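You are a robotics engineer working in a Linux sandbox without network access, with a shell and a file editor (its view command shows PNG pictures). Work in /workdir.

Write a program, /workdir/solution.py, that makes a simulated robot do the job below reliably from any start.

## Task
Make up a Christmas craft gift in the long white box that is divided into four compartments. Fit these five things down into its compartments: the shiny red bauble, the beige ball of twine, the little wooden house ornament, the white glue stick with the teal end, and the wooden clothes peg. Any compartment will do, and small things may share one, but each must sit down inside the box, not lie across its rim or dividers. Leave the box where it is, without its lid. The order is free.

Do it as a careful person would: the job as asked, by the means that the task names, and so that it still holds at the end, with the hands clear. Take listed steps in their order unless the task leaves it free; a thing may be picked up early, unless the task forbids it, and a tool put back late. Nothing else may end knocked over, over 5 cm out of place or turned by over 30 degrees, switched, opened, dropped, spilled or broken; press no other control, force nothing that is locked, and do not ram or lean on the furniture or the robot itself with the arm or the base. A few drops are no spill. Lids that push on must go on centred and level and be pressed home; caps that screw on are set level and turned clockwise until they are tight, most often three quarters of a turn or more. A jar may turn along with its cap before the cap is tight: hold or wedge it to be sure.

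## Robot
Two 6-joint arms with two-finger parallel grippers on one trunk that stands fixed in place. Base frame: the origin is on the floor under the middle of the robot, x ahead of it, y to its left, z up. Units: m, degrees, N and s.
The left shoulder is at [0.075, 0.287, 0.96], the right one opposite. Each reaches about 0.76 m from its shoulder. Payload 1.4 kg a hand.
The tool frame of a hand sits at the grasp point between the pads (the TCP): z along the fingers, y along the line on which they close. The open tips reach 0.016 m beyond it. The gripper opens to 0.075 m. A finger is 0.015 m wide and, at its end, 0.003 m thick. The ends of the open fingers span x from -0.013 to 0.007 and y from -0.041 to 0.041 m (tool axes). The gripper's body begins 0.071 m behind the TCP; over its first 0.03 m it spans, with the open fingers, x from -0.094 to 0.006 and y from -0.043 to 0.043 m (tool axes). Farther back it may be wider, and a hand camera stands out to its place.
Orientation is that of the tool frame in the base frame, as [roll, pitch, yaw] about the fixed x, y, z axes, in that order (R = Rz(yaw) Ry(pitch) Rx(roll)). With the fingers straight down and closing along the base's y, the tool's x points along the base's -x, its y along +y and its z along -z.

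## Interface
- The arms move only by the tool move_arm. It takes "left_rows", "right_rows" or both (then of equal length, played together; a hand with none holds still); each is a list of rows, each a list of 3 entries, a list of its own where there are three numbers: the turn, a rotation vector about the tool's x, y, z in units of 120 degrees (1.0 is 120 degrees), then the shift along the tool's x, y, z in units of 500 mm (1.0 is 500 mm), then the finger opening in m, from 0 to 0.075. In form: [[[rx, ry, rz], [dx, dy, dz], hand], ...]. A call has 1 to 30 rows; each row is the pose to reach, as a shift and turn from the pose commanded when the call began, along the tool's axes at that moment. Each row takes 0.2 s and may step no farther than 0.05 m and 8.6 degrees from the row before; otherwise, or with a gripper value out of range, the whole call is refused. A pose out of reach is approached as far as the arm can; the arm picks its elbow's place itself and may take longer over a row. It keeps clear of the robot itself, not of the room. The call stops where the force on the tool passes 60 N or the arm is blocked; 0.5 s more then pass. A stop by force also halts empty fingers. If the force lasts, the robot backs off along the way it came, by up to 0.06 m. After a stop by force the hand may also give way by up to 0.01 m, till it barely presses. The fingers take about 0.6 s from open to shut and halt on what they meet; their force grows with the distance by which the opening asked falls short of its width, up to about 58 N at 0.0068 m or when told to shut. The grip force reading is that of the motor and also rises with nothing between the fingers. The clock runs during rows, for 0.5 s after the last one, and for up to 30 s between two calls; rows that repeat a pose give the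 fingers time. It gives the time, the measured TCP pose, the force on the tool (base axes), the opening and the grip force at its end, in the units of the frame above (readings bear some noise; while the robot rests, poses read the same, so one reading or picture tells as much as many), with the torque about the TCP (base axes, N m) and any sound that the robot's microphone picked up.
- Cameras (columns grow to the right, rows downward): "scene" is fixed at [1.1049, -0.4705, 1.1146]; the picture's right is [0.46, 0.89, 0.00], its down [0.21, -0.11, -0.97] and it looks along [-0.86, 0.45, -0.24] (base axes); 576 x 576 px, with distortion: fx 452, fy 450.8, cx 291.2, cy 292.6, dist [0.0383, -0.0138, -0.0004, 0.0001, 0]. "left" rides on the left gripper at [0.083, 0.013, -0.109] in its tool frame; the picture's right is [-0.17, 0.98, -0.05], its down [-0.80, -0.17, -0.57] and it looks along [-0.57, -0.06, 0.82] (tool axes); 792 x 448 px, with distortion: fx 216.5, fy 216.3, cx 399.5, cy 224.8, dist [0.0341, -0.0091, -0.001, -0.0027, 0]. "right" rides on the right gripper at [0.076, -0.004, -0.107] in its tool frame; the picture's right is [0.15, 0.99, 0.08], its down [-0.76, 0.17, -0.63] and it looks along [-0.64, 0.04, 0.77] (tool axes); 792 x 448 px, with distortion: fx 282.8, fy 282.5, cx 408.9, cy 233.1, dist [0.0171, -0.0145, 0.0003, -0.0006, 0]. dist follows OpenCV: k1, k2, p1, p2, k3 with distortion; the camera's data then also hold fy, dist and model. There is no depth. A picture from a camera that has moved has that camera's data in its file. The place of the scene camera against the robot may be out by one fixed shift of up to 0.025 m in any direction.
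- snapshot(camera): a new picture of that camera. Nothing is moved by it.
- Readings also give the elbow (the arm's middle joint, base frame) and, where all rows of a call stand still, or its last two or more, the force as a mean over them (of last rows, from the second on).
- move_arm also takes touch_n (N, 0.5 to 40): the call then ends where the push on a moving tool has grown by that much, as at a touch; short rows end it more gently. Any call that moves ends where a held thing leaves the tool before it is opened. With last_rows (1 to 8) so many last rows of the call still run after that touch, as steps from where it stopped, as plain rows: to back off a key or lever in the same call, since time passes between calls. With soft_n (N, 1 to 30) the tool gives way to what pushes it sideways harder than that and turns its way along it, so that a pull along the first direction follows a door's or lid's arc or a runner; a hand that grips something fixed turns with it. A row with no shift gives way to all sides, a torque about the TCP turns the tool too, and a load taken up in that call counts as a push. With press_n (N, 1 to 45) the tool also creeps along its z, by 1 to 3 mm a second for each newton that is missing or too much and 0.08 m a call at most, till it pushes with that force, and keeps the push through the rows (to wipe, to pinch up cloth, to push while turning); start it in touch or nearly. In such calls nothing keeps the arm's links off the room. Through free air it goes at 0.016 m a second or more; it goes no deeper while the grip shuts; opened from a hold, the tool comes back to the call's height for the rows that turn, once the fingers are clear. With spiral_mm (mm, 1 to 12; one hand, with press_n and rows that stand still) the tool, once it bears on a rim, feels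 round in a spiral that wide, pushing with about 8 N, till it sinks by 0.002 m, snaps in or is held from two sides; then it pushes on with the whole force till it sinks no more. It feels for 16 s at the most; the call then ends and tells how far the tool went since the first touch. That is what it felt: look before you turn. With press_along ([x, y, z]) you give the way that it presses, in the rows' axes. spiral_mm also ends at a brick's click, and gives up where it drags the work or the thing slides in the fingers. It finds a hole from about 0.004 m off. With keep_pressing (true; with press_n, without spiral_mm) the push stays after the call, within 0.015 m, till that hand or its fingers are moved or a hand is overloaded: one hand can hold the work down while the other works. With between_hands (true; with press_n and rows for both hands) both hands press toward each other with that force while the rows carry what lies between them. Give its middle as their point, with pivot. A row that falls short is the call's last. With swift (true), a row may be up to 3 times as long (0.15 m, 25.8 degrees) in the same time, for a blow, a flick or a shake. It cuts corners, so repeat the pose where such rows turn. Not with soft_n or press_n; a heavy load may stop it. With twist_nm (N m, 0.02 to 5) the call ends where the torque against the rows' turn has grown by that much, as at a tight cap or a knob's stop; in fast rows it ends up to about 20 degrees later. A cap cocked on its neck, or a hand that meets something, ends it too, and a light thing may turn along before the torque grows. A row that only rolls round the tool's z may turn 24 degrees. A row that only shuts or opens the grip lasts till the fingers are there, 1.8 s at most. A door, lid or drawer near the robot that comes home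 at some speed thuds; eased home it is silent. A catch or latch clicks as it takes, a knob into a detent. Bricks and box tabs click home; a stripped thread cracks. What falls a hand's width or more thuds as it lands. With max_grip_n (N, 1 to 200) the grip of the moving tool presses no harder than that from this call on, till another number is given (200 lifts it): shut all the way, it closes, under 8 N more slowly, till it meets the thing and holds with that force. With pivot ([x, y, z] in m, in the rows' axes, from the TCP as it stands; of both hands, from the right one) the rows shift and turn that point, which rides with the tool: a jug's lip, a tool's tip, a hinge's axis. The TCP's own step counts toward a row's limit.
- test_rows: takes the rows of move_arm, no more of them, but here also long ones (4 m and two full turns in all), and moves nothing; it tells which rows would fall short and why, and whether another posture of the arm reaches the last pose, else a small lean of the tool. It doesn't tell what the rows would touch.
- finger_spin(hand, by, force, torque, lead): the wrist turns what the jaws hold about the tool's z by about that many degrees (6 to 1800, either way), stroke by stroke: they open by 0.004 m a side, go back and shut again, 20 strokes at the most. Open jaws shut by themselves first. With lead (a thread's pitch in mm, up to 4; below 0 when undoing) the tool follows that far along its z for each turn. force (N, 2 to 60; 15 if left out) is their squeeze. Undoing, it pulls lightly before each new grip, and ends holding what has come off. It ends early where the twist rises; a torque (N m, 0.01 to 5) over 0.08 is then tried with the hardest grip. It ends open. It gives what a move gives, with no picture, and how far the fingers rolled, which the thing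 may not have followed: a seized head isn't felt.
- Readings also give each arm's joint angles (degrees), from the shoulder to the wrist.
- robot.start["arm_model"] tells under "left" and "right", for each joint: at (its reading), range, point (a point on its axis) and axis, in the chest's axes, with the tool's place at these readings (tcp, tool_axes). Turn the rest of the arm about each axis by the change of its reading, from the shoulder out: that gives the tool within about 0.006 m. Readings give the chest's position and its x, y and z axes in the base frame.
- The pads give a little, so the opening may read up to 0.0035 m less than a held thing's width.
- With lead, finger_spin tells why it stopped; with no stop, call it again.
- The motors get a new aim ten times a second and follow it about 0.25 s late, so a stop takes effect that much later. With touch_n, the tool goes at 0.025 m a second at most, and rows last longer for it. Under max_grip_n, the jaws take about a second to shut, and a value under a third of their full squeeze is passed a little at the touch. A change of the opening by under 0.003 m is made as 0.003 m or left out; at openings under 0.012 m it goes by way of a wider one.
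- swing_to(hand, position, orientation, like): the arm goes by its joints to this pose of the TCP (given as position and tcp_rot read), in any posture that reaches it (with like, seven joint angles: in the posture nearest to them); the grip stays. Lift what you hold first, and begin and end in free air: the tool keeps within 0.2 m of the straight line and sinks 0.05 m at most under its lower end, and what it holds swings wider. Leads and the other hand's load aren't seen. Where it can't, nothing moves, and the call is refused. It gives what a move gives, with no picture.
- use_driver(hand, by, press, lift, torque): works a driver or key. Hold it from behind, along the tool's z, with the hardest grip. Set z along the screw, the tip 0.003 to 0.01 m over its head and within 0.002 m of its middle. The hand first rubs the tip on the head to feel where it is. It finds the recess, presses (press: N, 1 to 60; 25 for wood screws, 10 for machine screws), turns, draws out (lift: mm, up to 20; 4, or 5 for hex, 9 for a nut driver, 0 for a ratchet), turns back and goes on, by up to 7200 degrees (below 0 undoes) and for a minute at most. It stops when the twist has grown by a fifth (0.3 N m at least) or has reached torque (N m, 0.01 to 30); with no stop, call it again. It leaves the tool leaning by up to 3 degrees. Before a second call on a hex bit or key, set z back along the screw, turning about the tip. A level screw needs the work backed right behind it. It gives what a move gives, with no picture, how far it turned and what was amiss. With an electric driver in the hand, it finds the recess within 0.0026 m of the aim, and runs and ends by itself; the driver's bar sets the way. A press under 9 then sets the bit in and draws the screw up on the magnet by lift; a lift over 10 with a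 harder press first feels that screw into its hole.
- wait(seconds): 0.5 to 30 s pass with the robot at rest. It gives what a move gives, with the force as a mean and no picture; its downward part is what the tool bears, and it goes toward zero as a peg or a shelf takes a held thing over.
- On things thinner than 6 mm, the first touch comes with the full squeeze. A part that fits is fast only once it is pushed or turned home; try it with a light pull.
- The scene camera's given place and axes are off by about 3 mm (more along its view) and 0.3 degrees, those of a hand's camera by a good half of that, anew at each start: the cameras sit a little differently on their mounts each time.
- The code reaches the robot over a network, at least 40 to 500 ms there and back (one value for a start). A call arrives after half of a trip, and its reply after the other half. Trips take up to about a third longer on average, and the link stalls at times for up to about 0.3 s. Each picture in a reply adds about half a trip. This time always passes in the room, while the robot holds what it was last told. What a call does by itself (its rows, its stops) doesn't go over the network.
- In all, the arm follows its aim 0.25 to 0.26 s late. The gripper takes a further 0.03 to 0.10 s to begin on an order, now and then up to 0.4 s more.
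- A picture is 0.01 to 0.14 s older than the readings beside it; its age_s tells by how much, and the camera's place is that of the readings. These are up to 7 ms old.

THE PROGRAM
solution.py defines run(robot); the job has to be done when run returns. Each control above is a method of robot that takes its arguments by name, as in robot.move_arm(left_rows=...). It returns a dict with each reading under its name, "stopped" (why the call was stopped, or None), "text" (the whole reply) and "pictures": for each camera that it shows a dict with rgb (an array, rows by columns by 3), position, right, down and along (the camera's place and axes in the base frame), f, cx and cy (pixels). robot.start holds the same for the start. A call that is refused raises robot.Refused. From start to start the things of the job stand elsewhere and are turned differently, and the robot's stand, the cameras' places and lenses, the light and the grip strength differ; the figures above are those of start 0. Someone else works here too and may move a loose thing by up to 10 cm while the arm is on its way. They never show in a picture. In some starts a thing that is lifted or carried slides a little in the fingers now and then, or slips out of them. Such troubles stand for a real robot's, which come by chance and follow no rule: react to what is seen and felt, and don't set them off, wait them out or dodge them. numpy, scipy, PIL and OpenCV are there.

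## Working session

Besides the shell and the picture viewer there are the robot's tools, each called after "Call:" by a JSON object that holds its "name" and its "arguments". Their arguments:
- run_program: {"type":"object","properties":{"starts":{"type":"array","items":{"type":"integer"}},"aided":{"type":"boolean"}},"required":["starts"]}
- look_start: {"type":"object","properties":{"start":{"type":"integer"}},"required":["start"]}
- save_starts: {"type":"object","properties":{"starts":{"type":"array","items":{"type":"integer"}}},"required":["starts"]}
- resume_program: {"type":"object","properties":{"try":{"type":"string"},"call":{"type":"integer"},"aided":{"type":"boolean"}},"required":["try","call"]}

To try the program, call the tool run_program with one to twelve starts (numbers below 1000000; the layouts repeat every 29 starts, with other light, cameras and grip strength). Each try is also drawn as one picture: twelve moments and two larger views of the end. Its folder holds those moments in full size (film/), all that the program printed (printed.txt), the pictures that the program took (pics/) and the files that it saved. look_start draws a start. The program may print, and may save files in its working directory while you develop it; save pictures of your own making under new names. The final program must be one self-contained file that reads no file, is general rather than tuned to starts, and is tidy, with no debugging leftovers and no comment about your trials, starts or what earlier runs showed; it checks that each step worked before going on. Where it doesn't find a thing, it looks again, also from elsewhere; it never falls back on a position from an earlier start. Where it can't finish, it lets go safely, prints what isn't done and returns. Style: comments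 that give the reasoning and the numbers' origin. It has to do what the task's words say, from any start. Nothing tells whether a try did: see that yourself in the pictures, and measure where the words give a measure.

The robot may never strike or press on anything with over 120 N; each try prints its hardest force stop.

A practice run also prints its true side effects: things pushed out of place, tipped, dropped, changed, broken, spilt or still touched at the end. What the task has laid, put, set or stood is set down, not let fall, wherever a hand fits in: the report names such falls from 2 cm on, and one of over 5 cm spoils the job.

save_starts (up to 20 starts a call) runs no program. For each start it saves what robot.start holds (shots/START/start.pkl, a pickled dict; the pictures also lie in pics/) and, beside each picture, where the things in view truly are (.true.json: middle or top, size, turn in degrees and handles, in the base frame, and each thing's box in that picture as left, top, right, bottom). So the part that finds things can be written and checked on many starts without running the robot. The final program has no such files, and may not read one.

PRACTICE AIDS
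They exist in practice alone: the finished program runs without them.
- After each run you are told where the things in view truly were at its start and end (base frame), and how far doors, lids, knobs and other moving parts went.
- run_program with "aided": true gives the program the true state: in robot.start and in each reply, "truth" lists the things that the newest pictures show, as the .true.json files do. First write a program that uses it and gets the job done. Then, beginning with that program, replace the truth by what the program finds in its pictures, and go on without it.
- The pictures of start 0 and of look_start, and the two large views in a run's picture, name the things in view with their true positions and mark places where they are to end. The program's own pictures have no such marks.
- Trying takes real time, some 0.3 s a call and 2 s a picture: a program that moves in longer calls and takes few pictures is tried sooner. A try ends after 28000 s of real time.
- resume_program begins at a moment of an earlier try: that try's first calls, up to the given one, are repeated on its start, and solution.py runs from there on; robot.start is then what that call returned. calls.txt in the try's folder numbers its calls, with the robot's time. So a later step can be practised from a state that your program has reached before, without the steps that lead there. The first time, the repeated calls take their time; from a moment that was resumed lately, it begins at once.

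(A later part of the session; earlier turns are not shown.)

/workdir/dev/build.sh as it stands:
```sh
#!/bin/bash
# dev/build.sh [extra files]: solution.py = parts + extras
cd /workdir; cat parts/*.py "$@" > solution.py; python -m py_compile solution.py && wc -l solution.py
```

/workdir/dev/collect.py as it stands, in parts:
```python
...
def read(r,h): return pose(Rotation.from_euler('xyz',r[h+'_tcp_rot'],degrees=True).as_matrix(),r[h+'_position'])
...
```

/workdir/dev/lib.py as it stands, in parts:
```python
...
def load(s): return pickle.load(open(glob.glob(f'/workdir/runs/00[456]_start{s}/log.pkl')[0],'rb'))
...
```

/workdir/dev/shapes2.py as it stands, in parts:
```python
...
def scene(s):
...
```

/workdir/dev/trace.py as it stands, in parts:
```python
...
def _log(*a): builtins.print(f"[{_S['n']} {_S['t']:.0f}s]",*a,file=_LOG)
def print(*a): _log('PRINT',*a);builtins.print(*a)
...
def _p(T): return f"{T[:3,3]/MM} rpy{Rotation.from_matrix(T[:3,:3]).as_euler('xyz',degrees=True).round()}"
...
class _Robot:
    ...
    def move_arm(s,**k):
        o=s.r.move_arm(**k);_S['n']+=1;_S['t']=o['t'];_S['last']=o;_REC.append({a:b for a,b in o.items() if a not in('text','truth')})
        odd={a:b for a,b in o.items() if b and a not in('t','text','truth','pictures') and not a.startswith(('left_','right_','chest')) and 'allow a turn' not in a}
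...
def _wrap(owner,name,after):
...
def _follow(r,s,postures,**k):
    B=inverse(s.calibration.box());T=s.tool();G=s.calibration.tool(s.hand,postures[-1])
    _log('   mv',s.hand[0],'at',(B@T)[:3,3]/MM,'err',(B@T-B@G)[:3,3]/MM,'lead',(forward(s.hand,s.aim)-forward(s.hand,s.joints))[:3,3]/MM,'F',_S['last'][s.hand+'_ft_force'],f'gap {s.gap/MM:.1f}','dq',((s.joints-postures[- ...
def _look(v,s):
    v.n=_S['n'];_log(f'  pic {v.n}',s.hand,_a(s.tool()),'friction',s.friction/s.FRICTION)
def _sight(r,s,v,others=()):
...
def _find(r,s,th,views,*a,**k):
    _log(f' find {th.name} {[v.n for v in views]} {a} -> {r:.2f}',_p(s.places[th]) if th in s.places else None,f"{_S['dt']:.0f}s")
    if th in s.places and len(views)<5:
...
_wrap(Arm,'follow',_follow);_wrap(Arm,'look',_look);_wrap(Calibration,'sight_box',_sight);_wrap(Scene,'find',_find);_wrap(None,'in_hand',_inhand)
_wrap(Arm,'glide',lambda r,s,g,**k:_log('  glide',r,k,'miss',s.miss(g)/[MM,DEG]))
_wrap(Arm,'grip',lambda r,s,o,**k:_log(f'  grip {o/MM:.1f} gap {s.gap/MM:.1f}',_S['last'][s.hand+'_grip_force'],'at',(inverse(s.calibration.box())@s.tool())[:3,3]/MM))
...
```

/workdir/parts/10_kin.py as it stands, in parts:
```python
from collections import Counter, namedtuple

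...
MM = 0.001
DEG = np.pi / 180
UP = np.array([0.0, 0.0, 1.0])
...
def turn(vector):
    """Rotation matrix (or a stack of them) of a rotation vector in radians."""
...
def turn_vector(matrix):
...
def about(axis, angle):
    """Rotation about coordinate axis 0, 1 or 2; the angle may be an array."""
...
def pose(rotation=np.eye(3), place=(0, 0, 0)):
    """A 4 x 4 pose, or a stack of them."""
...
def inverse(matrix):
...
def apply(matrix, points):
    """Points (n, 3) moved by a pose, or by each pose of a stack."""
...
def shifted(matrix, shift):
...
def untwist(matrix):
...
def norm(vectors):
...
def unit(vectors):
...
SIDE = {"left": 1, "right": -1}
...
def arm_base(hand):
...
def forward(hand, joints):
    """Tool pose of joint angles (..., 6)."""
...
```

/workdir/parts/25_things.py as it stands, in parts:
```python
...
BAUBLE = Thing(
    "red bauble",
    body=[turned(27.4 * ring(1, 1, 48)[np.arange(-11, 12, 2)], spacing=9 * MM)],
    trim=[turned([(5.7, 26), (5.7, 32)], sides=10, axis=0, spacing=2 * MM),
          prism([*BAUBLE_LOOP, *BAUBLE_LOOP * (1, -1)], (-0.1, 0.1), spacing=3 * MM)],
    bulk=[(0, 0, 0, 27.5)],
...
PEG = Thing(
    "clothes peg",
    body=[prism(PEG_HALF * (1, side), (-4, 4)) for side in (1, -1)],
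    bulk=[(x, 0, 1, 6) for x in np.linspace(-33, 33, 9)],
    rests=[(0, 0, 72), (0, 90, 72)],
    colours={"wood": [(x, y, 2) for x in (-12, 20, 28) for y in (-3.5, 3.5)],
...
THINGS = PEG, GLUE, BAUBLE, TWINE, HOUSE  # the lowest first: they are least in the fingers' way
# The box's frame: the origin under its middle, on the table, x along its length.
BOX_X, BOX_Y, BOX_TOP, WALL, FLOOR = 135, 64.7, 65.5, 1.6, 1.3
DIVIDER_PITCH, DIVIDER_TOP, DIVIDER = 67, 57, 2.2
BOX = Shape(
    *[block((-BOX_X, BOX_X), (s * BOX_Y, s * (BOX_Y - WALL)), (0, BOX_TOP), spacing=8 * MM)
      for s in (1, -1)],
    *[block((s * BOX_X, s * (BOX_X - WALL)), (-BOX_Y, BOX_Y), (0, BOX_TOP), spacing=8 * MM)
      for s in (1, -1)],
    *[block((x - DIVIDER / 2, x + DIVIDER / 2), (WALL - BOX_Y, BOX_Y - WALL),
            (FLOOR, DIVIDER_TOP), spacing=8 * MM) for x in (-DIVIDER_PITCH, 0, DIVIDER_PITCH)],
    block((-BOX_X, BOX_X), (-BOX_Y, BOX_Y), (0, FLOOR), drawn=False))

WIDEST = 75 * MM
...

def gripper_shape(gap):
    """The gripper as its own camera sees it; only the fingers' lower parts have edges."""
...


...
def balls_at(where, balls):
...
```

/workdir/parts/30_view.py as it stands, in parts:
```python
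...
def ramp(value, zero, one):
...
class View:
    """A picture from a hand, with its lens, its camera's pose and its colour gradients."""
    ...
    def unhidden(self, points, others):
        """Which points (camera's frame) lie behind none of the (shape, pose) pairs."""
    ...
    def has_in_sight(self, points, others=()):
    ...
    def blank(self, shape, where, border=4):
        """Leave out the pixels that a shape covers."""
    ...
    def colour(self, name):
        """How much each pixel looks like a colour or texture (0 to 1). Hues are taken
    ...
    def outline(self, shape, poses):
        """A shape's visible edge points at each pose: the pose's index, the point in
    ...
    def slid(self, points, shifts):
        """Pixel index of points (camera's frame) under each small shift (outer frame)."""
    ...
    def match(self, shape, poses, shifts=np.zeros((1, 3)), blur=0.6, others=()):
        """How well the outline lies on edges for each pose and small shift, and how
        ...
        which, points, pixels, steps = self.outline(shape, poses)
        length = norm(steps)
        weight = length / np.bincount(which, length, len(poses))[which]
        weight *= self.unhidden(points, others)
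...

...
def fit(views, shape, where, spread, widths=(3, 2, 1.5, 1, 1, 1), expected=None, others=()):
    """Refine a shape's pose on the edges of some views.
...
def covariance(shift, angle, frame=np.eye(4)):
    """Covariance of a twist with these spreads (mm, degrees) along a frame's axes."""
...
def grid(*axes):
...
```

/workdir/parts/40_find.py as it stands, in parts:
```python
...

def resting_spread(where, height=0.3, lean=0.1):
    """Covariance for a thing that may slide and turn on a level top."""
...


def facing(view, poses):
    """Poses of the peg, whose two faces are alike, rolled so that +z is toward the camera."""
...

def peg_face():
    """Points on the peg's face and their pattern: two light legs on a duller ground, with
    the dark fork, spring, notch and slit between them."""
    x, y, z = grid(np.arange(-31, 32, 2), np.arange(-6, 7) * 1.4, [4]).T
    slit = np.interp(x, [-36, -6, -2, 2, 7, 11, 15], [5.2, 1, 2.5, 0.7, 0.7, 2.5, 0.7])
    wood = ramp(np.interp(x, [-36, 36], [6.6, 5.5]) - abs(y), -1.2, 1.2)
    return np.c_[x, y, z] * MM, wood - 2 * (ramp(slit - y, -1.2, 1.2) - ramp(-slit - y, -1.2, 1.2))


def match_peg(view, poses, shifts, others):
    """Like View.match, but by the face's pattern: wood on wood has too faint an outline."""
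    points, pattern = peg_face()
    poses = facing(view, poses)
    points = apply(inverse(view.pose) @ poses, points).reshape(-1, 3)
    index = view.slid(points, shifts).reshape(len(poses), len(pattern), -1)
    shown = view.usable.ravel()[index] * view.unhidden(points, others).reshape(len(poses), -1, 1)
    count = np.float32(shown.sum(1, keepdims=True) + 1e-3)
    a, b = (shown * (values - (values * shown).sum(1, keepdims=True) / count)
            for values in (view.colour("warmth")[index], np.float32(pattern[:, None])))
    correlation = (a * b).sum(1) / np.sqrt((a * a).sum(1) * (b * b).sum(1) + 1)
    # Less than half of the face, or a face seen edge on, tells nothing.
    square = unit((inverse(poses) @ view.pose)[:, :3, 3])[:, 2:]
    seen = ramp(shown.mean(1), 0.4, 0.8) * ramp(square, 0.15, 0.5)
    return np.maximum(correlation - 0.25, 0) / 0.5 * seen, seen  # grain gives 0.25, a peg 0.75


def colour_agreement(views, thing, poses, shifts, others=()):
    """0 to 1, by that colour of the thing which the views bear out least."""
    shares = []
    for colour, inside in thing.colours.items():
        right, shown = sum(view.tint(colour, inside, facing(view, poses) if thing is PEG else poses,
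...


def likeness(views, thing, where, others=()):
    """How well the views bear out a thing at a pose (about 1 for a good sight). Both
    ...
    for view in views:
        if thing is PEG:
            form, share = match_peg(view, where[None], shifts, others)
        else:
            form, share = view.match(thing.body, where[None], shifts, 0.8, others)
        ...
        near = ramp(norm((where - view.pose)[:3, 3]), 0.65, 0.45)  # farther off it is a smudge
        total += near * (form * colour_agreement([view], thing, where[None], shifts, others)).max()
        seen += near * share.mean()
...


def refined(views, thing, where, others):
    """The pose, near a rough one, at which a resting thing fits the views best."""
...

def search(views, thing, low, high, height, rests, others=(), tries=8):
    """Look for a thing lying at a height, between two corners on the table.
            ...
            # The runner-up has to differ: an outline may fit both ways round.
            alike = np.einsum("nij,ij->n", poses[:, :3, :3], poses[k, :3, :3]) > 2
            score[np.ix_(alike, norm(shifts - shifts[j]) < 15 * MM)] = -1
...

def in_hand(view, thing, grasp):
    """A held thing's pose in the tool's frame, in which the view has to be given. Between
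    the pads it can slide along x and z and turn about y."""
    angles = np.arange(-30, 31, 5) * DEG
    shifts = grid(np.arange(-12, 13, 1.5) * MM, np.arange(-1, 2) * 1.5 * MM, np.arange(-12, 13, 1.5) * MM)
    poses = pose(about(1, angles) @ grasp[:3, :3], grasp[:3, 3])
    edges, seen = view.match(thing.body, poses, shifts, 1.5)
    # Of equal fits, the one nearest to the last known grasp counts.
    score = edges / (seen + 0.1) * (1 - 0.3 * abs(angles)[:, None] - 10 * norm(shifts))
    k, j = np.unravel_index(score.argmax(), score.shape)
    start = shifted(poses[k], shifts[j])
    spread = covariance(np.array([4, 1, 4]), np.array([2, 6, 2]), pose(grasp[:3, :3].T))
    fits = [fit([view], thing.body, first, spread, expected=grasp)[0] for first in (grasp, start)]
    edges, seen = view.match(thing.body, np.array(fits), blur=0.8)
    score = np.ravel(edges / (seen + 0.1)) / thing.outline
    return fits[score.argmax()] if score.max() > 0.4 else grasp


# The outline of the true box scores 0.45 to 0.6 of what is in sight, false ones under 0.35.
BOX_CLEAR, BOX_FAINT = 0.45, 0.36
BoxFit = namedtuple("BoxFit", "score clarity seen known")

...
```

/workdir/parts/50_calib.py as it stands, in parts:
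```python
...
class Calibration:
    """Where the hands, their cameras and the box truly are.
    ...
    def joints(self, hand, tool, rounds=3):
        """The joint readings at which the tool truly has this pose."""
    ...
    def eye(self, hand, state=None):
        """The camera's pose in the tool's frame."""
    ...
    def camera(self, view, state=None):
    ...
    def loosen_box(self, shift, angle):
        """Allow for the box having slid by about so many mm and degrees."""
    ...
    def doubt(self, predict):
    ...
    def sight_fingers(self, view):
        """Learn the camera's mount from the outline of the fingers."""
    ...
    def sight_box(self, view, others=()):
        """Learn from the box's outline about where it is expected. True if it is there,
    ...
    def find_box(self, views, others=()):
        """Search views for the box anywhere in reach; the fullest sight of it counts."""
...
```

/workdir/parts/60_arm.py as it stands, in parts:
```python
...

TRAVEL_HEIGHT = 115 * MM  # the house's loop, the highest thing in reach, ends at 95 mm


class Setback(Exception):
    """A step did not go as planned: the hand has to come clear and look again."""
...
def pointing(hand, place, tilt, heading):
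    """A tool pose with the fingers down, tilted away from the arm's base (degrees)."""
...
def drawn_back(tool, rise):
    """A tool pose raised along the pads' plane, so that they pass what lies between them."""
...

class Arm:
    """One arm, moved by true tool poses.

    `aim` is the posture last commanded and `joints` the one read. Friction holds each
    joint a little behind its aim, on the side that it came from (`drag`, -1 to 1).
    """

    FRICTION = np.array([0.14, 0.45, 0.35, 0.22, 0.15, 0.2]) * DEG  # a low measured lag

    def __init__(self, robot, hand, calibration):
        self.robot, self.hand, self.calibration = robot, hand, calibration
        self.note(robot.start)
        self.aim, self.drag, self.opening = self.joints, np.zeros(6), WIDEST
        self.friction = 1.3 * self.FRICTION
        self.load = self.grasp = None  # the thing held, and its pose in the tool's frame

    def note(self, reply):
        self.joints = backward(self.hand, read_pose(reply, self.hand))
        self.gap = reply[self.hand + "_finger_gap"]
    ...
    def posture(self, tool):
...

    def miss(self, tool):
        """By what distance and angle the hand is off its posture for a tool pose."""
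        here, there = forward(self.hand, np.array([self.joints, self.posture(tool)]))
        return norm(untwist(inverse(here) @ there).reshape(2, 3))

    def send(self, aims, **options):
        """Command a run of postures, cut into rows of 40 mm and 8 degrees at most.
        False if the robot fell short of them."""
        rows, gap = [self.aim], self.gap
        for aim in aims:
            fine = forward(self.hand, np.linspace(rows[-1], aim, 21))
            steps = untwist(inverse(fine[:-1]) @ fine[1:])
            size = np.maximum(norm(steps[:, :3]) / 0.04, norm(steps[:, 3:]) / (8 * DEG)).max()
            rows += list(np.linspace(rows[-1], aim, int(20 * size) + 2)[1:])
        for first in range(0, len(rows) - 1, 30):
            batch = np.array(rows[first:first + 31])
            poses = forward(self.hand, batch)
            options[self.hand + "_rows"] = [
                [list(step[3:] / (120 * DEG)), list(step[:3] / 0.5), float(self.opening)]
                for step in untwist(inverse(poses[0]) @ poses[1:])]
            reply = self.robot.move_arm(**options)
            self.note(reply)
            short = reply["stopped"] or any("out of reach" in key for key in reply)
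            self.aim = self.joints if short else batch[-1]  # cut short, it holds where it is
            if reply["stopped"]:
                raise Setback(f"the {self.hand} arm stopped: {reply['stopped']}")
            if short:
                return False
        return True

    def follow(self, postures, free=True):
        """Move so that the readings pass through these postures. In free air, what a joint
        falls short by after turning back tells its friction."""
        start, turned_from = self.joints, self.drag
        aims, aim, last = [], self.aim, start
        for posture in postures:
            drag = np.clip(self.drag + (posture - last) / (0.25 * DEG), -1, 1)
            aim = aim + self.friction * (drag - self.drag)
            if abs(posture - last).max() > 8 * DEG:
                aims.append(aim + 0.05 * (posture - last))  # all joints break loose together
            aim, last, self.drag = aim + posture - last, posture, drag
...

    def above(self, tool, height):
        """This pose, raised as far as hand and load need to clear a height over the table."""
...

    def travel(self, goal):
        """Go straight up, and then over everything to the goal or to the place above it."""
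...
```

```bash
cd /workdir && cp -r parts /tmp/parts_008 && python - <<'E'
import re
def sub(f,a,b,n=1):
    s=open('parts/'+f).read();assert s.count(a)>=1,(f,a);open('parts/'+f,'w').write(s.replace(a,b) if n==0 else s.replace(a,b,n))
def between(f,a,b,new):
    s=open('parts/'+f).read();i=s.index(a);j=s.index(b,i) if b else len(s);open('parts/'+f,'w').write(s[:i]+new+s[j:])
# things
sub('25_things.py','27.4 * ring','27.85 * ring')
sub('25_things.py','135, 64.7, 65.5, 1.6, 1.3','135, 64.7, 65.5, 1.6, 4')
sub('25_things.py','(FLOOR, DIVIDER_TOP), spacing','(WALL, DIVIDER_TOP), spacing')
sub('25_things.py','(0, FLOOR), drawn=False','(0, WALL), drawn=False')
# view
sub('30_view.py','        length = norm(steps)\n','        length = np.minimum(norm(steps), 15)  # beside the camera, pieces grow without bound\n')
# find
between('40_find.py','def peg_face','def colour_agreement','''def peg_face():
    """Points on the peg's face, in rows across it, and their pattern: two light legs on a
    duller ground, with the dark slit, notch and spring and the shaded fork between them."""
    x, y, z = grid(np.arange(-31, 32, 2), np.arange(-6, 7) * 1.4, [4]).T
    half = np.interp(x, [-36, -6, -2, 2, 7, 11, 15], [5.2, 1, 2.5, 0.7, 0.7, 2.5, 0.7])
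    slit = ramp(half - y, -1.2, 1.2) - ramp(-half - y, -1.2, 1.2)
    wood = ramp(np.interp(x, [-36, 36], [6.6, 5.5]) - abs(y), -1.2, 1.2)
    pattern = wood - slit * np.interp(x, [-36, -10], [1.3, 2])
    return np.c_[x, y, z] * MM, np.float32(pattern).reshape(-1, 13, 1)


def match_peg(view, poses, shifts, others):
    """Like View.match, but by the face's pattern: wood on wood has too faint an outline."""
    points, pattern = peg_face()
    poses = facing(view, poses)
    points = apply(inverse(view.pose) @ poses, points).reshape(-1, 3)
    index = view.slid(points, shifts).reshape(len(poses), *pattern.shape[:2], -1)
    shown = view.usable.ravel()[index] * view.unhidden(points, others).reshape(-1, *pattern.shape)
    # Each row is taken against its own mean, so that a shadow may fall across the peg.
    count = np.float32(shown.sum(2, keepdims=True) + 1e-3)
    a, b = (shown * (values - (values * shown).sum(2, keepdims=True) / count)
            for values in (view.colour("warmth")[index], pattern))
    correlation = (a * b).sum((1, 2)) / np.sqrt((a * a).sum((1, 2)) * (b * b).sum((1, 2)) + 1)
    # Less than half of the face, or a face seen edge on, tells nothing.
    square = unit((inverse(poses) @ view.pose)[:, :3, 3])[:, 2:]
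    seen = ramp(shown.mean((1, 2)), 0.4, 0.8) * ramp(square, 0.15, 0.5)
    return np.maximum(correlation - 0.25, 0) / 0.5 * seen, seen  # grain gives 0.25, a peg 0.75


''')
sub('40_find.py','''        if thing is PEG:
            form, share = match_peg(view, where[None], shifts, others)
''','''        colours = colour_agreement([view], thing, where[None], shifts, others)
        if thing is PEG:
            form, share = match_peg(view, where[None], shifts, others)
            colours = (1 + colours) / 2  # its pattern tells more than its tiny spring does
''')
sub('40_find.py','(form * colour_agreement([view], thing, where[None], shifts, others)).max()','(form * colours).max()')
between('40_find.py','def search(','def in_hand','''def cells(low, high):
    """The middles of the squares that cover the room between two corners on the table."""
    count = np.ceil((high - low) / CELL)
    return grid(*[(a + b) / 2 + (np.arange(n) - (n - 1) / 2) * CELL
                  for a, b, n in zip(low, high, count)], [0])


def search(views, thing, middles, rests, ground, others):
    """Rough poses at which a thing may lie in some cells, best first. `ground` gives the
    height of what it lies on at a place."""
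    offsets = (np.arange(14) - 6.5) * CELL / 14
    shifts = grid(offsets, offsets, [0])
    peaks = []
    for middle in middles:
        poses = shifted(rests, middle + ground(middle) * UP)
        near = [view for view in views if view.has_in_sight(
            apply(inverse(view.pose), poses[0, :3, 3] + shifts[::13]), others).any()]
        agreement = colour_agreement(near, thing, poses, shifts) if near else np.zeros(1)
        if agreement.max() < 0.3:
            continue
        edges, seen = np.sum([view.match(thing.body, poses, shifts, 1.3) for view in near], 0)
        score = agreement * edges / (seen + 0.25 * len(views))
        for _ in range(2):
            k, j = np.unravel_index(score.argmax(), score.shape)
            place = middle + shifts[j]
            peaks.append((score[k, j], shifted(rests[k], place + ground(place) * UP)))
            # The runner-up has to differ: an outline may fit both ways round.
            alike = np.einsum("nij,ij->n", poses[:, :3, :3], poses[k, :3, :3]) > 2
            score[np.ix_(alike, norm(shifts - shifts[j]) < 15 * MM)] = -1
    peaks = [where for _, where in sorted(peaks, key=lambda peak: -peak[0])[:32]]
    return sorted(peaks, key=lambda where: -likeness(views, thing, where, others))[:8]


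def with_loop(views, where, others, before):
    """The bauble's pose, turned so that its cap and loop lie where the views show them.
    They are faint, so in doubt they still point the way they did before."""
    heading, dip, roll = DEG * grid(np.arange(0, 360, 5), (-70, -50, -30, -10, 5, 20),
                                    (0, 60, 120)).T
    poses = pose(about(2, heading) @ about(1, dip) @ about(0, roll), where[:3, 3])
    shifts = grid(*[np.arange(-1, 2) * 1.5 * MM] * 2, [0])
    others = [*others, (BAUBLE.body, where)]
    score = sum(view.match(BAUBLE.trim, poses, shifts, 2, others)[0].max(1) for view in views)
    if before is not None and norm((before - where)[:3, 3]) < 20 * MM:
        score *= 1 + 0.5 * (poses[:, :3, 0] @ before[:3, 0] > 0.9)
    return poses[score.argmax()]


''')
between('40_find.py','def in_hand','# The outline of the true box','''def in_hand(view, thing, grasp):
    """A held thing's pose in the tool's frame, in which the view has to be given. Between
    the pads it can slide along x and z and turn about y. Its depth shows only by its size,
    and pegs differ in size, so a peg is taken not to slide along z."""
    deep = 0.05 if thing is PEG else 1
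    angles, slides = np.arange(-30, 31, 5) * DEG, np.arange(-15, 16, 1.5) * MM
    shifts = grid(slides, np.arange(-1, 2) * 1.5 * MM, deep * slides)
    poses = pose(about(1, angles) @ grasp[:3, :3], grasp[:3, 3])
    edges, seen = view.match(thing.body, poses, shifts, 1.5)
    # Of equal fits, the one nearest to the last known grasp counts.
    score = edges / (seen + 0.1) * (1 - 0.3 * abs(angles)[:, None] - 10 * norm(shifts))
    k, j = np.unravel_index(score.argmax(), score.shape)
    start = shifted(poses[k], shifts[j])
    spread = covariance(np.array([4, 1, 4 * deep]), np.array([2, 6, 2]), pose(grasp[:3, :3].T))
    fits = [fit([view], thing.body, first, spread, expected=grasp)[0] for first in (grasp, start)]
    edges, seen = view.match(thing.body, np.array(fits), blur=0.8)
    score = np.ravel(edges / (seen + 0.1)) / thing.outline
    return fits[score.argmax()] if score.max() > 0.4 else grasp


''')
sub('40_find.py','def resting_spread','CELL = 42 * MM  # a square this small looks the same all over; it is searched in 3 mm steps\n\n\ndef resting_spread')
# arm
between('60_arm.py','class Arm:','    def note','''class Arm:
    """One arm, moved by true tool poses.

    `goal` is the posture last wanted, `aim` the one commanded for it and `joints` the one
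    read. Friction holds each joint a little behind its aim, on the side that it came from
    (`drag`, -1 to 1). What error is left at the tool, `trim` learns and makes good.
    """

    FRICTION = np.array([0.12, 0.45, 0.35, 0.27, 0.12, 0.15]) * DEG  # the measured lag

    def __init__(self, robot, hand, calibration):
        self.robot, self.hand, self.calibration = robot, hand, calibration
        self.note(robot.start)
        self.aim = self.goal = self.joints
        self.drag, self.trim, self.opening = np.zeros(6), np.zeros(3), WIDEST
        self.load = self.grasp = None  # the thing held, and its pose in the tool's frame

''')
between('60_arm.py','    def miss','    def above','''    def miss(self, tool):
        """The shift and the turn that would bring the hand to its posture for a tool pose."""
        here, there = forward(self.hand, np.array([self.joints, self.posture(tool)]))
        return (there - here)[:3, 3], turn_vector(there[:3, :3] @ here[:3, :3].T)

    def send(self, aims, **options):
        """Command a run of postures, cut into rows of 40 mm and 8 degrees at most."""
        rows = [self.aim]
        for aim in aims:
            fine = forward(self.hand, np.linspace(rows[-1], aim, 21))
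            steps = untwist(inverse(fine[:-1]) @ fine[1:])
            size = np.maximum(norm(steps[:, :3]) / 0.04, norm(steps[:, 3:]) / (8 * DEG)).max()
            rows += list(np.linspace(rows[-1], aim, int(20 * size) + 2)[1:])
        for first in range(0, len(rows) - 1, 30):
            batch = np.array(rows[first:first + 31])
            poses = forward(self.hand, batch)
            options[self.hand + "_rows"] = [
                [list(step[3:] / (120 * DEG)), list(step[:3] / 0.5), float(self.opening)]
                for step in untwist(inverse(poses[0]) @ poses[1:])]
            try:
                reply = self.robot.move_arm(**options)
            except self.robot.Refused as refusal:
                raise Setback(f"a move was refused: {refusal}") from None
            self.note(reply)
            short = reply["stopped"] or any("out of reach" in key for key in reply)
            self.aim = self.joints if short else batch[-1]  # cut short, it holds where it is
            if self.load and self.gap < EMPTY_GAP:
                raise Setback("it slipped out of the fingers")
            if reply["stopped"]:
                raise Setback(f"the {self.hand} arm stopped: {reply['stopped']}")
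            if short:
                return

    def follow(self, tools):
        """Move through some tool poses without a halt."""
        aims = []
        for tool in tools:
            goal = self.posture(shifted(tool, self.trim))
            self.drag = np.clip(self.drag + (goal - self.goal) / (0.25 * DEG), -1, 1)
            self.goal = goal
            aims.append(goal + self.FRICTION * self.drag)
        self.send(aims)

    def step(self, tool):
        """Move to a nearby pose and learn from the shift that is left, which is returned.
        The soft joints press with 0.45 N a mm, so the trim's limit keeps any push light."""
        self.follow([tool])
        left = self.miss(tool)[0]
        self.trim = np.clip(self.trim + left * (0.4, 0.4, 0.7), -8 * MM, 8 * MM)
        return left

    def line(self, goal, stride):
        """Poses on the straight way from here to a goal."""
        start = self.tool()
        way, swing = (goal - start)[:3, 3], turn_vector(goal[:3, :3] @ start[:3, :3].T)
        shares = np.linspace(0, 1, int(norm(way) / stride) + 2)[1:, None]
        return pose(turn(shares * swing) @ start[:3, :3], start[:3, 3] + shares * way)

    def lift(self, goal):
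        self.follow(self.line(goal, 10 * MM))

    def lower(self, goal, stride=11 * MM):
        """Go down to a pose step by step, or as far as the hand gets; it then eases off."""
        tools = self.line(goal, stride)
        for k, tool in enumerate(tools, 1):
            trim, slack = self.trim, stride / (2 if k < len(tools) else 8)
            if not any(self.step(tool)[2] > -slack for _ in range(3)):
                self.trim = trim
                self.follow([self.tool()])
                return

''')
between('60_arm.py','    def travel','    def grip','''    def rise(self):
        """Go straight up till hand and load are over everything."""
        high = self.above(self.tool(), TRAVEL_HEIGHT)
        if self.miss(high)[0][2] > 8 * MM:
            self.lift(high)

    def travel(self, goal):
        """Go over everything to a goal, or to the place above it."""
        self.rise()
        end = self.posture(self.above(goal, TRAVEL_HEIGHT))
        path = self.calibration.tool(self.hand, np.linspace(self.joints, end, 6)[1:])
        self.follow([self.above(tool, TRAVEL_HEIGHT) for tool in path])

    def reach(self, tool):
        """Go to a pose just over the things. True if the hand was nearly there."""
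        shift, swing = self.miss(tool)
        if norm(shift[:2]) > 25 * MM or norm(swing) > 12 * DEG:
            self.travel(tool)
        self.lower(tool, 22 * MM)
        for _ in range(3):
            if norm(self.miss(tool)[0][:2]) > 1.2 * MM:
                self.step(tool)
        if norm(self.miss(tool)[0]) > 10 * MM:
            raise Setback("something is in the hand's way")
        return norm(shift[:2]) < 10 * MM and abs(shift[2]) < 25 * MM and norm(swing) < 8 * DEG

''')
sub('60_arm.py','ends at 95 mm\n','ends at 95 mm\nEMPTY_GAP = 4 * MM  # the thinnest thing, the peg, keeps the pads 7 mm apart or more\n')
E
cat > parts/80_job.py <<'E'


# --------------------------------------------------------------------- scene

TABLE = np.array([(0.25, -0.6), (0.8, 0.6)])  # the part of it that the arms can reach
# True sights have a likeness of 0.65 to 1.3, false ones mostly under 0.5.
SURE, LIKELY = 0.75, 0.5


class Scene:
    """What the pictures have shown: each thing's pose, with the box's pose at that time."""

    def __init__(self, calibration):
        self.calibration, self.places = calibration, {}

    def note(self, thing, where):
        self.places[thing] = where, self.calibration.box()

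    def where(self, thing):
        """What lies in the box has gone along with it. What lies on the table only follows
        the box's height, by which the table's is known."""
        (where, then), now = self.places[thing], self.calibration.box()
        if slot_at((inverse(then) @ where)[:3, 3]) is None:
            return shifted(where, (now - then)[2, 3] * UP)
        return now @ inverse(then) @ where

    def in_box(self, thing):
        return inverse(self.calibration.box()) @ self.where(thing)

    def bodies(self, but=None):
        return [(thing.body, self.where(thing)) for thing in self.places if thing is not but]

    def around(self, thing):
        return [balls_at(self.in_box(other), other.balls) for other in self.places
                if other is not thing]

    def seated(self, thing):
        """Whether a thing is down in a compartment: it reaches the lower half of it, and its
        body ends within 1 cm of the rim (the twine and the house are nearly as tall)."""
        if thing not in self.places or slot_at(self.in_box(thing)[:3, 3]) is None:
            return False
        heights = apply(self.in_box(thing), thing.body.corners)[:, 2] / MM
        return heights.min() < DIVIDER_TOP / 2 and heights.max() < BOX_TOP + 10

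    def look(self, arm, fingers=False):
        """Take a picture and learn from it how the hand holds its load."""
        view = arm.look()
        if fingers:
            self.calibration.sight_fingers(view)
        view.pose = self.calibration.eye(arm.hand)
        view.blank(gripper_shape(view.gap), pose())
        if arm.load:
            arm.grasp = in_hand(view, arm.load, arm.grasp)
            view.blank(arm.load.body, arm.grasp)
        return view

    def watch(self, arm):
        """A picture, and whether it shows the box where it should be (None: it cannot tell)."""
        view = self.look(arm)
        return view, self.calibration.sight_box(view, self.bodies(arm.load))

    def candidates(self, thing, views, reach, others):
        """Batches of rough poses with their odds. The usual come first: where it was, and
        the usual way up on the table or the box's floor. A thing that has fallen may also
        lie on another face, or across the dividers or the rim."""
        box = self.calibration.box()
        corners = TABLE if reach is None else self.where(thing)[:2, 3] + [[-reach], [reach]]
        middles = cells(*corners)
        beside = (abs(apply(inverse(box), middles)[:, :2]) - (BOX_X * MM, BOX_Y * MM)).max(1)
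        for level in FLOOR, DIVIDER_TOP, BOX_TOP:
            def ground(place):
                inside = slot_at(apply(inverse(box), place[None])[0]) is not None
                return box[2, 3] + inside * level * MM

            for k, rests in enumerate(thing.rests):
                poses = search(views, thing, middles[(beside < CELL / 2) | (level == FLOOR)],
                               rests, ground, others)
                if thing in self.places:
                    last = self.where(thing)
                    rest = rests[np.einsum("nij,ij->n", rests[:, :3, :3], last[:3, :3]).argmax()]
                    poses.append(shifted(rest, [*last[:2, 3], ground(last[:3, 3])]))
                yield (0.85 if k or level != FLOOR else 1), poses

    def find(self, thing, views, reach=None, least=LIKELY):
        """Search views for a thing, within `reach` of its last place or on the whole table.
        Returns its likeness, and notes its place if that is enough."""
        for view in views:
            view.pose = self.calibration.camera(view)
        others = [(BOX, self.calibration.box())] + self.bodies(thing)
        best, found = 0, None
        for odds, poses in self.candidates(thing, views, reach, others):
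            for where in poses:
                where = refined(views, thing, where, others)
                score = odds * likeness(views, thing, where, others)
                if score > best:
                    best, found = score, where
            if best > SURE:
                break
        if best > least:
            before = self.where(thing) if thing in self.places else None
            self.note(thing, with_loop(views, found, others, before) if thing is BAUBLE else found)
        return best


# ----------------------------------------------------------------------- job

# For the left hand (the right one mirrors them): x, y, z, tilt, heading. From 25 cm over
# the table the three lookouts cover this arm's half of it.
PARKED = 0.25, 0.48, 1.02, 0, 0
LOOKOUTS = np.array([(0.33, 0.25, 1.02, 0, -10), (0.46, 0.24, 1.0, 5, -15), (0.39, 0.07, 1.0, 0, 0)])
# For what they miss: lookouts farther out, and then nearer in and from the side.
ELSEWHERE = np.array([[(0.42, 0.42, 1.0, 10, 10), (0.54, 0.22, 0.98, 20, 0), (0.46, 0.03, 0.98, 15, -40)],
                      [(0.28, 0.42, 0.98, 0, 30), (0.3, 0.12, 0.98, 0, -60), (0.44, 0.16, 0.98, 5, -70)]])
GRIP_FORCE = 20  # N; ample for things of under 100 g
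TRIES = 6  # for each thing
AWKWARD, HOPELESS = 10, 60  # risks that stand for an overlap of about 5 and 17 mm


def station(arm, x, y, z, tilt, heading):
    side = SIDE[arm.hand]
    return pointing(arm.hand, np.array([x, side * y, z]), tilt, side * heading)


class Job:
    def __init__(self, robot):
        self.calibration = Calibration(robot.start)
        self.scene = Scene(self.calibration)
        self.arms = {side: Arm(robot, hand, self.calibration) for hand, side in SIDE.items()}
        self.seeds, self.tries = {}, Counter()

    def park(self, but=None):
        for arm in self.arms.values():
            if arm is not but and norm(arm.miss(station(arm, *PARKED))[0]) > 0.04:
                arm.travel(station(arm, *PARKED))

    def overlook(self, arm, lookouts):
        """Pictures from one arm's lookouts, and whether the box was found in them."""
        self.park(but=arm)
        views = []
        for lookout in lookouts:
            arm.travel(station(arm, *lookout))
            views.insert(0, self.scene.look(arm, fingers=not arm.load))
        return views, self.calibration.locate_box(views, self.scene.bodies(arm.load))

    def survey(self, things):
        """Search the whole table for the box and these things; look from elsewhere for
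        those that remain in doubt."""
        for lookouts in LOOKOUTS, *ELSEWHERE:
            views, found = zip(*[self.overlook(arm, lookouts) for arm in self.arms.values()])
            if any(found):
                things = [thing for thing in things if self.scene.find(thing, sum(views, [])) < SURE]
            if not things:
                return

    def plan(self, things):
        """The planner and way for the next of the things, leaving room for the others."""
        choices = []
        for thing in things:
            planner = Planner(self.calibration, thing, self.scene.where(thing),
                              self.scene.around(thing))
            ways = []
            for hand in SIDE:
                ways.append(planner.search(hand, self.seeds.get((thing, hand), np.zeros((0, 16)))))
                self.seeds[thing, hand] = ways[-1].genes
            choices.append((planner, Way(*map(np.concatenate, zip(*ways)))))
        # What is awkward to get at waits till its neighbours are out of the way.
        choices.sort(key=lambda choice: max(choice[1].risk.min(), AWKWARD))
        planners, options = zip(*choices)
        first, *later = arrange(options)[1]
        planners[0].reserved = [way.coming for way in later]
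        return planners[0], first

    def take(self, arm, planner, way):
        """Close in on a thing, looking at each stage, and grip it."""
        thing, views = planner.thing, []
        arm.opening = WIDEST
        arm.travel(way.pick @ pose(place=(0, 0, -0.14)))
        for _ in range(5):
            views.append(self.scene.watch(arm)[0])
            # The newest picture has to show it by itself; all of them together place it best.
            if any(self.scene.find(thing, some, 20 * MM) < LIKELY for some in (views[-1:], views)):
                raise Setback("it is not where it was")
            planner.where = self.scene.where(thing)
            way = planner.revise(arm.hand, way)
            arm.opening = way.opening
            top = apply(planner.where, thing.shape.corners)[:, 2].max()
            if arm.reach(drawn_back(way.pick, top + 30 * MM - way.pick[2, 3])) and len(views) > 1:
                break
        arm.lower(way.pick)
        if norm(arm.miss(way.pick)[0]) > 5 * MM:
            raise Setback("the fingers did not get down beside it")
        arm.grip(0, max_grip_n=GRIP_FORCE)
        width = np.ptp(apply(way.grasp, thing.body.corners)[:, 1])
        if not -8 * MM < arm.gap - width < 5 * MM:  # the pads give by up to 3.5 mm
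            arm.grip(way.opening)
            raise Setback("the fingers did not shut on it as they should")
        arm.load, arm.grasp = thing, way.grasp
        self.scene.look(arm)
        return way

    def line_up(self, arm, planner, way):
        """Hold the load just over its compartment, and correct by what the camera shows of
        both till nothing is left to correct. Returns the way and the pose to let go at."""
        for looks in range(6):
            place = self.calibration.box() @ way.spot @ inverse(arm.grasp)
            if arm.reach(arm.above(place, (BOX_TOP + 12) * MM)) and looks:
                return way, place
            lost = self.scene.watch(arm)[1] is False
            if lost and not self.overlook(arm, LOOKOUTS)[1]:
                raise Setback("the box is not where it was")
            planner.held, planner.around = (arm.grasp, arm.gap), self.scene.around(arm.load)
            way = planner.revise(arm.hand, way)
            if way.risk > HOPELESS:
                raise Setback("it does not fit in as it is held")
        raise Setback("it could not be lined up with its compartment")

    def set_down(self, arm, planner, way):
        """Lower the load into its compartment, and let go only once it is down."""
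        for _ in range(3):
            way, place = self.line_up(arm, planner, way)
            arm.lower(place)
            where = arm.tool() @ arm.grasp
            lowest = apply(inverse(self.calibration.box()) @ where, arm.load.body.corners)[:, 2].min()
            self.calibration.loosen_box(3, 1)  # a graze on the way down shifts the light box
            if lowest < FLOOR * MM + GENTLE_FALL or norm(arm.miss(place)[0]) < 4 * MM:
                self.scene.note(arm.load, where)
                self.let_go(arm)
                return
            arm.rise()
        raise Setback("it did not go down into its compartment")

    def let_go(self, arm):
        """Open just enough to be free of the load, and draw the fingers out."""
        if arm.load:
            arm.load = None
            arm.grip(arm.gap + RELEASE_PLAY + 2 * MM)  # the pads spring back by 2 mm
        arm.lift(drawn_back(arm.tool(), 45 * MM))
        arm.rise()

    def come_clear(self, arm):
        """After a setback: put what is still held back where it came from, and rise."""
        if arm.load and arm.gap > EMPTY_GAP:
            with suppress(Setback):
                back = self.scene.where(arm.load) @ inverse(arm.grasp)
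                arm.reach(arm.above(back, 30 * MM))
                arm.lower(back)
        if arm.load:
            self.scene.note(arm.load, arm.tool() @ arm.grasp)
        self.let_go(arm)

    def look_for(self, arm, thing):
        """Find a thing at or near its last place, looking from up to three sides."""
        place, views = self.scene.where(thing)[:3, 3], []
        place = np.r_[place[:2], self.calibration.box()[2, 3] + 20 * MM]
        out = np.arctan2(*(place - arm_base(arm.hand))[1::-1]) / DEG
        arm.opening = WIDEST
        for heading in 0, -50, 50:
            arm.travel(pointing(arm.hand, place, 0, out + heading) @ pose(place=(0, 0, -0.16)))
            views.append(self.scene.watch(arm)[0])
            if self.scene.find(thing, views[-1:], CELL, SURE) > SURE:
                return True
        # Someone may have moved it by 10 cm, or it has rolled.
        return self.scene.find(thing, views, 4 * CELL) > LIKELY

    def attempt(self, things):
        """Try to put the next of the things in, and see where it is afterwards."""
        planner, way = self.plan(things)
        thing, arm = planner.thing, self.arms[way.side]
        self.tries[thing] += 1
        self.park(but=arm)
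        try:
            if way.risk > HOPELESS:
                raise Setback("there is no safe way to take it and put it in")
            self.set_down(arm, planner, self.take(arm, planner, way))
        except Setback as setback:
            print(f"The {thing.name}: {setback}.")
            self.come_clear(arm)
        if not self.look_for(arm, thing):
            # What was let go at a compartment's floor may just be hidden by its walls.
            if not self.scene.seated(thing):
                del self.scene.places[thing]
            self.survey([thing])

    def undone(self):
        return [thing for thing in THINGS if not self.scene.seated(thing)]

    def do(self):
        self.survey(self.undone()[::-1])  # the large things first, as they hide others
        while things := [thing for thing in self.undone()
                         if thing in self.scene.places and self.tries[thing] < TRIES]:
            self.attempt(things)
        self.park()


def run(robot):
    job = Job(robot)
    for _ in range(3):
        try:
            for arm in job.arms.values():
                if arm.load:
                    job.come_clear(arm)
            job.do()
            break
        except Setback as setback:
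            print(f"Starting afresh: {setback}.")
    for thing in job.undone():
        print(f"Not done: the {thing.name} is not in the box.")
    if not job.undone():
        print("All five things sit in the box's compartments.")
E
python - <<'E'
s=open('/workdir/parts/50_calib.py').read()
s+='''
    def locate_box(self, views, others):
        """Learn from views of the box: where it was last seen, or else wherever it is."""
        known = self.spread[-1, -1] < (10 * DEG) ** 2
        sights = [self.sight_box(view, others) for view in views if known]
        return sights.count(True) > sights.count(False) or self.find_box(views, others)
'''
open('/workdir/parts/50_calib.py','w').write(s)
s=open('/workdir/dev/trace.py').read()
s=s.replace("G=s.calibration.tool(s.hand,postures[-1])","G=postures[-1]").replace(",'dq',((s.joints-postures[-1])/DEG*10).round())",",'trim',s.trim/MM,f'j3 {s.joints[2]/DEG:.0f}')").replace(",'lead',(forward(s.hand,s.aim)-forward(s.hand,s.joints))[:3,3]/MM","")
s=s.replace(",'friction',s.friction/s.FRICTION","").replace("_p(s.places[th])","_p(s.in_box(th))")
s=s.replace("_wrap(Arm,'glide',lambda r,s,g,**k:_log('  glide',r,k,'miss',s.miss(g)/[MM,DEG]))","_wrap(Arm,'lower',lambda r,s,g,*a:_log('  lower',a,'miss',s.miss(g)[0]/MM))")
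s=s.replace("_REC.append({a:b for a,b in o.items() if a not in('text','truth')})","_REC.append({a:b for a,b in o.items() if a not in('truth',) and (a!='text' or o['stopped'])})")
open('/workdir/dev/trace.py','w').write(s)
E
grep -n "way.side\|self.arms\[" parts/*.py; sed -n 1195p runs/008_start0/solution.py; dev/build.sh dev/trace.py; sed -i 's/^from collections import Counter, namedtuple/from collections import Counter, namedtuple\nfrom contextlib import suppress/' parts/10_kin.py; dev/build.sh dev/trace.py; python -m pyflakes solution.py 2>&1 | head
```

```text
parts/80_job.py:268:        thing, arm = planner.thing, self.arms[way.side]
    depth = -np.float64(room) / (2.5 * MM)
1745 solution.py
1746 solution.py
python3.13: No module named pyflakes
```

```bash
cd /workdir && sed -i 's/-np.float64(room)/-np.asarray(room, float)/' parts/70_plan.py && dev/build.sh dev/trace.py && cat > dev/smoke.py <<'E'
# runs solution.py against an echo robot whose pictures are the nearest recorded ones
import os; os.environ["OMP_NUM_THREADS"]=os.environ["OPENBLAS_NUM_THREADS"]="1"
import sys,pickle
rec=pickle.load(open(f'/workdir/runs/{sys.argv[1]}/rec.pkl','rb'));LIM=int(sys.argv[2]);os.makedirs('/tmp/smoke',exist_ok=True);os.chdir('/tmp/smoke')
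exec(open('/workdir/solution.py').read())
class Echo:
    class Refused(Exception):pass
    start=rec[0];n=0;P={h:read_pose(rec[0],h) for h in SIDE};G={h:.075 for h in SIDE};pics=[r for r in rec[1:] if 'left_position' not in r];k=0
    def move_arm(s,**k):
        h='left' if 'left_rows' in k else 'right';a,b,g=k[h+'_rows'][-1];s.P[h]=s.P[h]@twist(np.r_[np.array(b)*.5,np.array(a)*120*DEG]);s.G[h]=max(g,.012)
        return {'t':0,'stopped':None,h+'_position':s.P[h][:3,3],h+'_tcp_rot':Rotation.from_matrix(s.P[h][:3,:3]).as_euler('xyz',degrees=True),h+'_finger_gap':s.G[h],h+'_ft_force':0,h+'_grip_force':0}
    def snapshot(s,camera):
        s.n+=1
        if s.n>LIM: raise KeyError('end')
        return min([r for r in s.pics if camera in r['pictures']],key=lambda r:norm(r['pictures'][camera]['position']-apply(s.P[camera],np.array([[.08,0,-.108]]))[0]))
run(Echo())
E
time python dev/smoke.py 008_start0 14; grep -v ' mv ' /tmp/smoke/log.txt | sed 's/  */ /g' | cut -c1-150 | tail -50
```

```text
1746 solution.py
Traceback (most recent call last):
  File "<string>", line 1743, in run
  File "<string>", line 1679, in run
  File "<string>", line 1665, in do
  File "<string>", line 1526, in survey
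  File "<string>", line 1518, in overlook
  File "<string>", line 1133, in travel
  File "<string>", line 1709, in g
  File "<string>", line 1081, in follow
  File "<string>", line 1060, in send
  File "<string>", line 1701, in move_arm
ValueError: The truth value of an array with more than one element is ambiguous. Use a.any() or a.all()

[1 0s] PRINT Traceback (most recent call last):
 File "<string>", line 1743, in run
 File "<string>", line 1679, in run
 File "<string>", line 1665, in do
 File "<string>", line 1526, in survey
 File "<string>", line 1518, in overlook
 File "<string>", line 1133, in travel
 File "<string>", line 1709, in g
 File "<string>", line 1081, in follow
 File "<string>", line 1060, in send
 File "<string>", line 1701, in move_arm
ValueError: The truth value of an array with more than one element is ambiguous. Use a.any() or a.all()

[1 0s] END real 0s cpu 1s pics 0
real	0m0.668s
user	0m0.555s
sys	0m0.079s
```

```bash
cd /workdir && sed -i "s/h+'_position':s.P\[h\]\[:3,3\]/h+'_position':list(s.P[h][:3,3])/; s/as_euler('xyz',degrees=True),h+'_fi/as_euler('xyz',degrees=True).tolist(),h+'_fi/" dev/smoke.py && time python dev/smoke.py 008_start0 14 2>&1 | tail -5; grep -v ' mv \|PLAN' /tmp/smoke/log.txt | sed 's/  */ /g' | cut -c1-130 | tail -50
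```

```text
  File "/workdir/dev/smoke.py", line 14, in snapshot
    if s.n>LIM: raise KeyError('end')
                ^^^^^^^^^^^^^^^^^^^^^
KeyError: 'end'

[26 0s] grip 0.0 gap 12.0 0 at [-159.1 -148.8 18.2]
[27 0s] pic 27 right tilt 5 cant -1 lean 5
[27 0s] in hand pic 27 1.78 seen 0.69 moved [-5. 0. -0.1] [-2.4 -1.2 -0.3]
[31 0s] lower (0.022,) miss [-0.6 -0.9 -1.3]
[32 0s] pic 32 right tilt 15 cant -15 lean 2
[32 0s] in hand pic 32 0.94 seen 0.68 moved [ 0.1 -0. 0.1] [ 1.8 0.5 -0.1]
[32 0s] box in pic 32 True 0.46 seen 0.75 [455.4 28.4 772.7] 14.4
[32 0s] revise 0s R2 risk 0.4 pick tilt 4 cant -1 lean 4 sk[0. 0.] grasp [-7.6 0. 14.5] place tilt 13 cant -13 lean 2 spot [ 47.3 
[34 0s] lower (0.022,) miss [-0. 0.5 3.6]
[41 0s] lower () miss [1.2 0.9 3.1]
[42 0s] grip 20.0 gap 20.0 0 at [ 42.7 -22.6 21.2]
[46 0s] pic 46 right tilt 30 cant 0 lean 30
[46 0s] box in pic 46 True 0.45 seen 0.58 [453. 26.4 772. ] 14.5
[46 0s] find clothes peg [46] (0.042, 0.75) -> 0.95 [ 48.3 -13.6 8. ] rpy[ 0. 0. 87.] 0s
[48 0s] pic 48 right tilt 9 cant 2 lean 9
[48 0s] box in pic 48 True 0.44 seen 0.25 [455.3 27.5 770.8] 14.8
[48 0s] find glue stick [48] (0.02,) -> 1.12 [ 8.4 -301.9 9.9] rpy[ 0. 0. -7.] 0s
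[48 0s] find glue stick [48] (0.02,) -> 1.12 [ 8.4 -301.9 9.9] rpy[ 0. 0. -7.] 0s
[48 0s] revise 0s R1 risk 0.7 pick tilt 3 cant 3 lean 1 sk[0. 0.] grasp [-6.3 0. 7.7] place tilt 8 cant -7 lean 2 spot [-27.2 2.4 
[53 0s] lower (0.022,) miss [-1.1 -0.9 -0.7]
[55 0s] pic 55 right tilt 3 cant 3 lean 1
[55 0s] box in pic 55 None 0.39 seen 0.13 [455.3 27.5 770.8] 14.8
[55 0s] find glue stick [55] (0.02,) -> 1.11 [ 11.1 -301.8 8.9] rpy[ 0. 0. -7.] 0s
[55 0s] find glue stick [48, 55] (0.02,) -> 1.11 [ 11.1 -301.9 8.7] rpy[ 0. 0. -7.] 0s
[55 0s] revise 0s R1 risk 1.0 pick tilt 3 cant 3 lean 1 sk[0. 0.] grasp [-6.3 0. 7.7] place tilt 8 cant -7 lean 2 spot [-27.2 2.4 
[56 0s] lower (0.022,) miss [ 1.4 -0.2 1. ]
[61 0s] lower () miss [ 0.4 -0. 0.1]
[62 0s] grip 0.0 gap 12.0 0 at [ 4.3 -301.3 16.3]
[63 0s] grip 45.3 gap 45.3 0 at [ 4.3 -301.3 16.3]
[63 0s] PRINT The glue stick: the fingers did not shut on it as they should.
[67 0s] pic 67 right tilt 15 cant -0 lean 15
[67 0s] box in pic 67 True 0.44 seen 0.25 [455.5 27.5 770.7] 14.8
[67 0s] find glue stick [67] (0.042, 0.75) -> 1.12 [ 7.9 -301.9 9.9] rpy[ 0. 0. -7.] 0s
[68 0s] PRINT Traceback (most recent call last):
 File "<string>", line 1743, in run
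 File "<string>", line 1679, in run
 File "<string>", line 1668, in do
 File "<string>", line 1651, in attempt
 File "<string>", line 1556, in take
 File "<string>", line 1436, in watch
 File "<string>", line 1424, in look
 File "<string>", line 1709, in g
 File "<string>", line 1154, in look
 File "<string>", line 1705, in snapshot
 File "/workdir/dev/smoke.py", line 14, in snapshot
 if s.n>LIM: raise KeyError('end')
 ^^^^^^^^^^^^^^^^^^^^^
KeyError: 'end'

[68 0s] END real 107s cpu 107s pics 14
real	1m47.137s
user	1m44.845s
sys	0m2.051s
```

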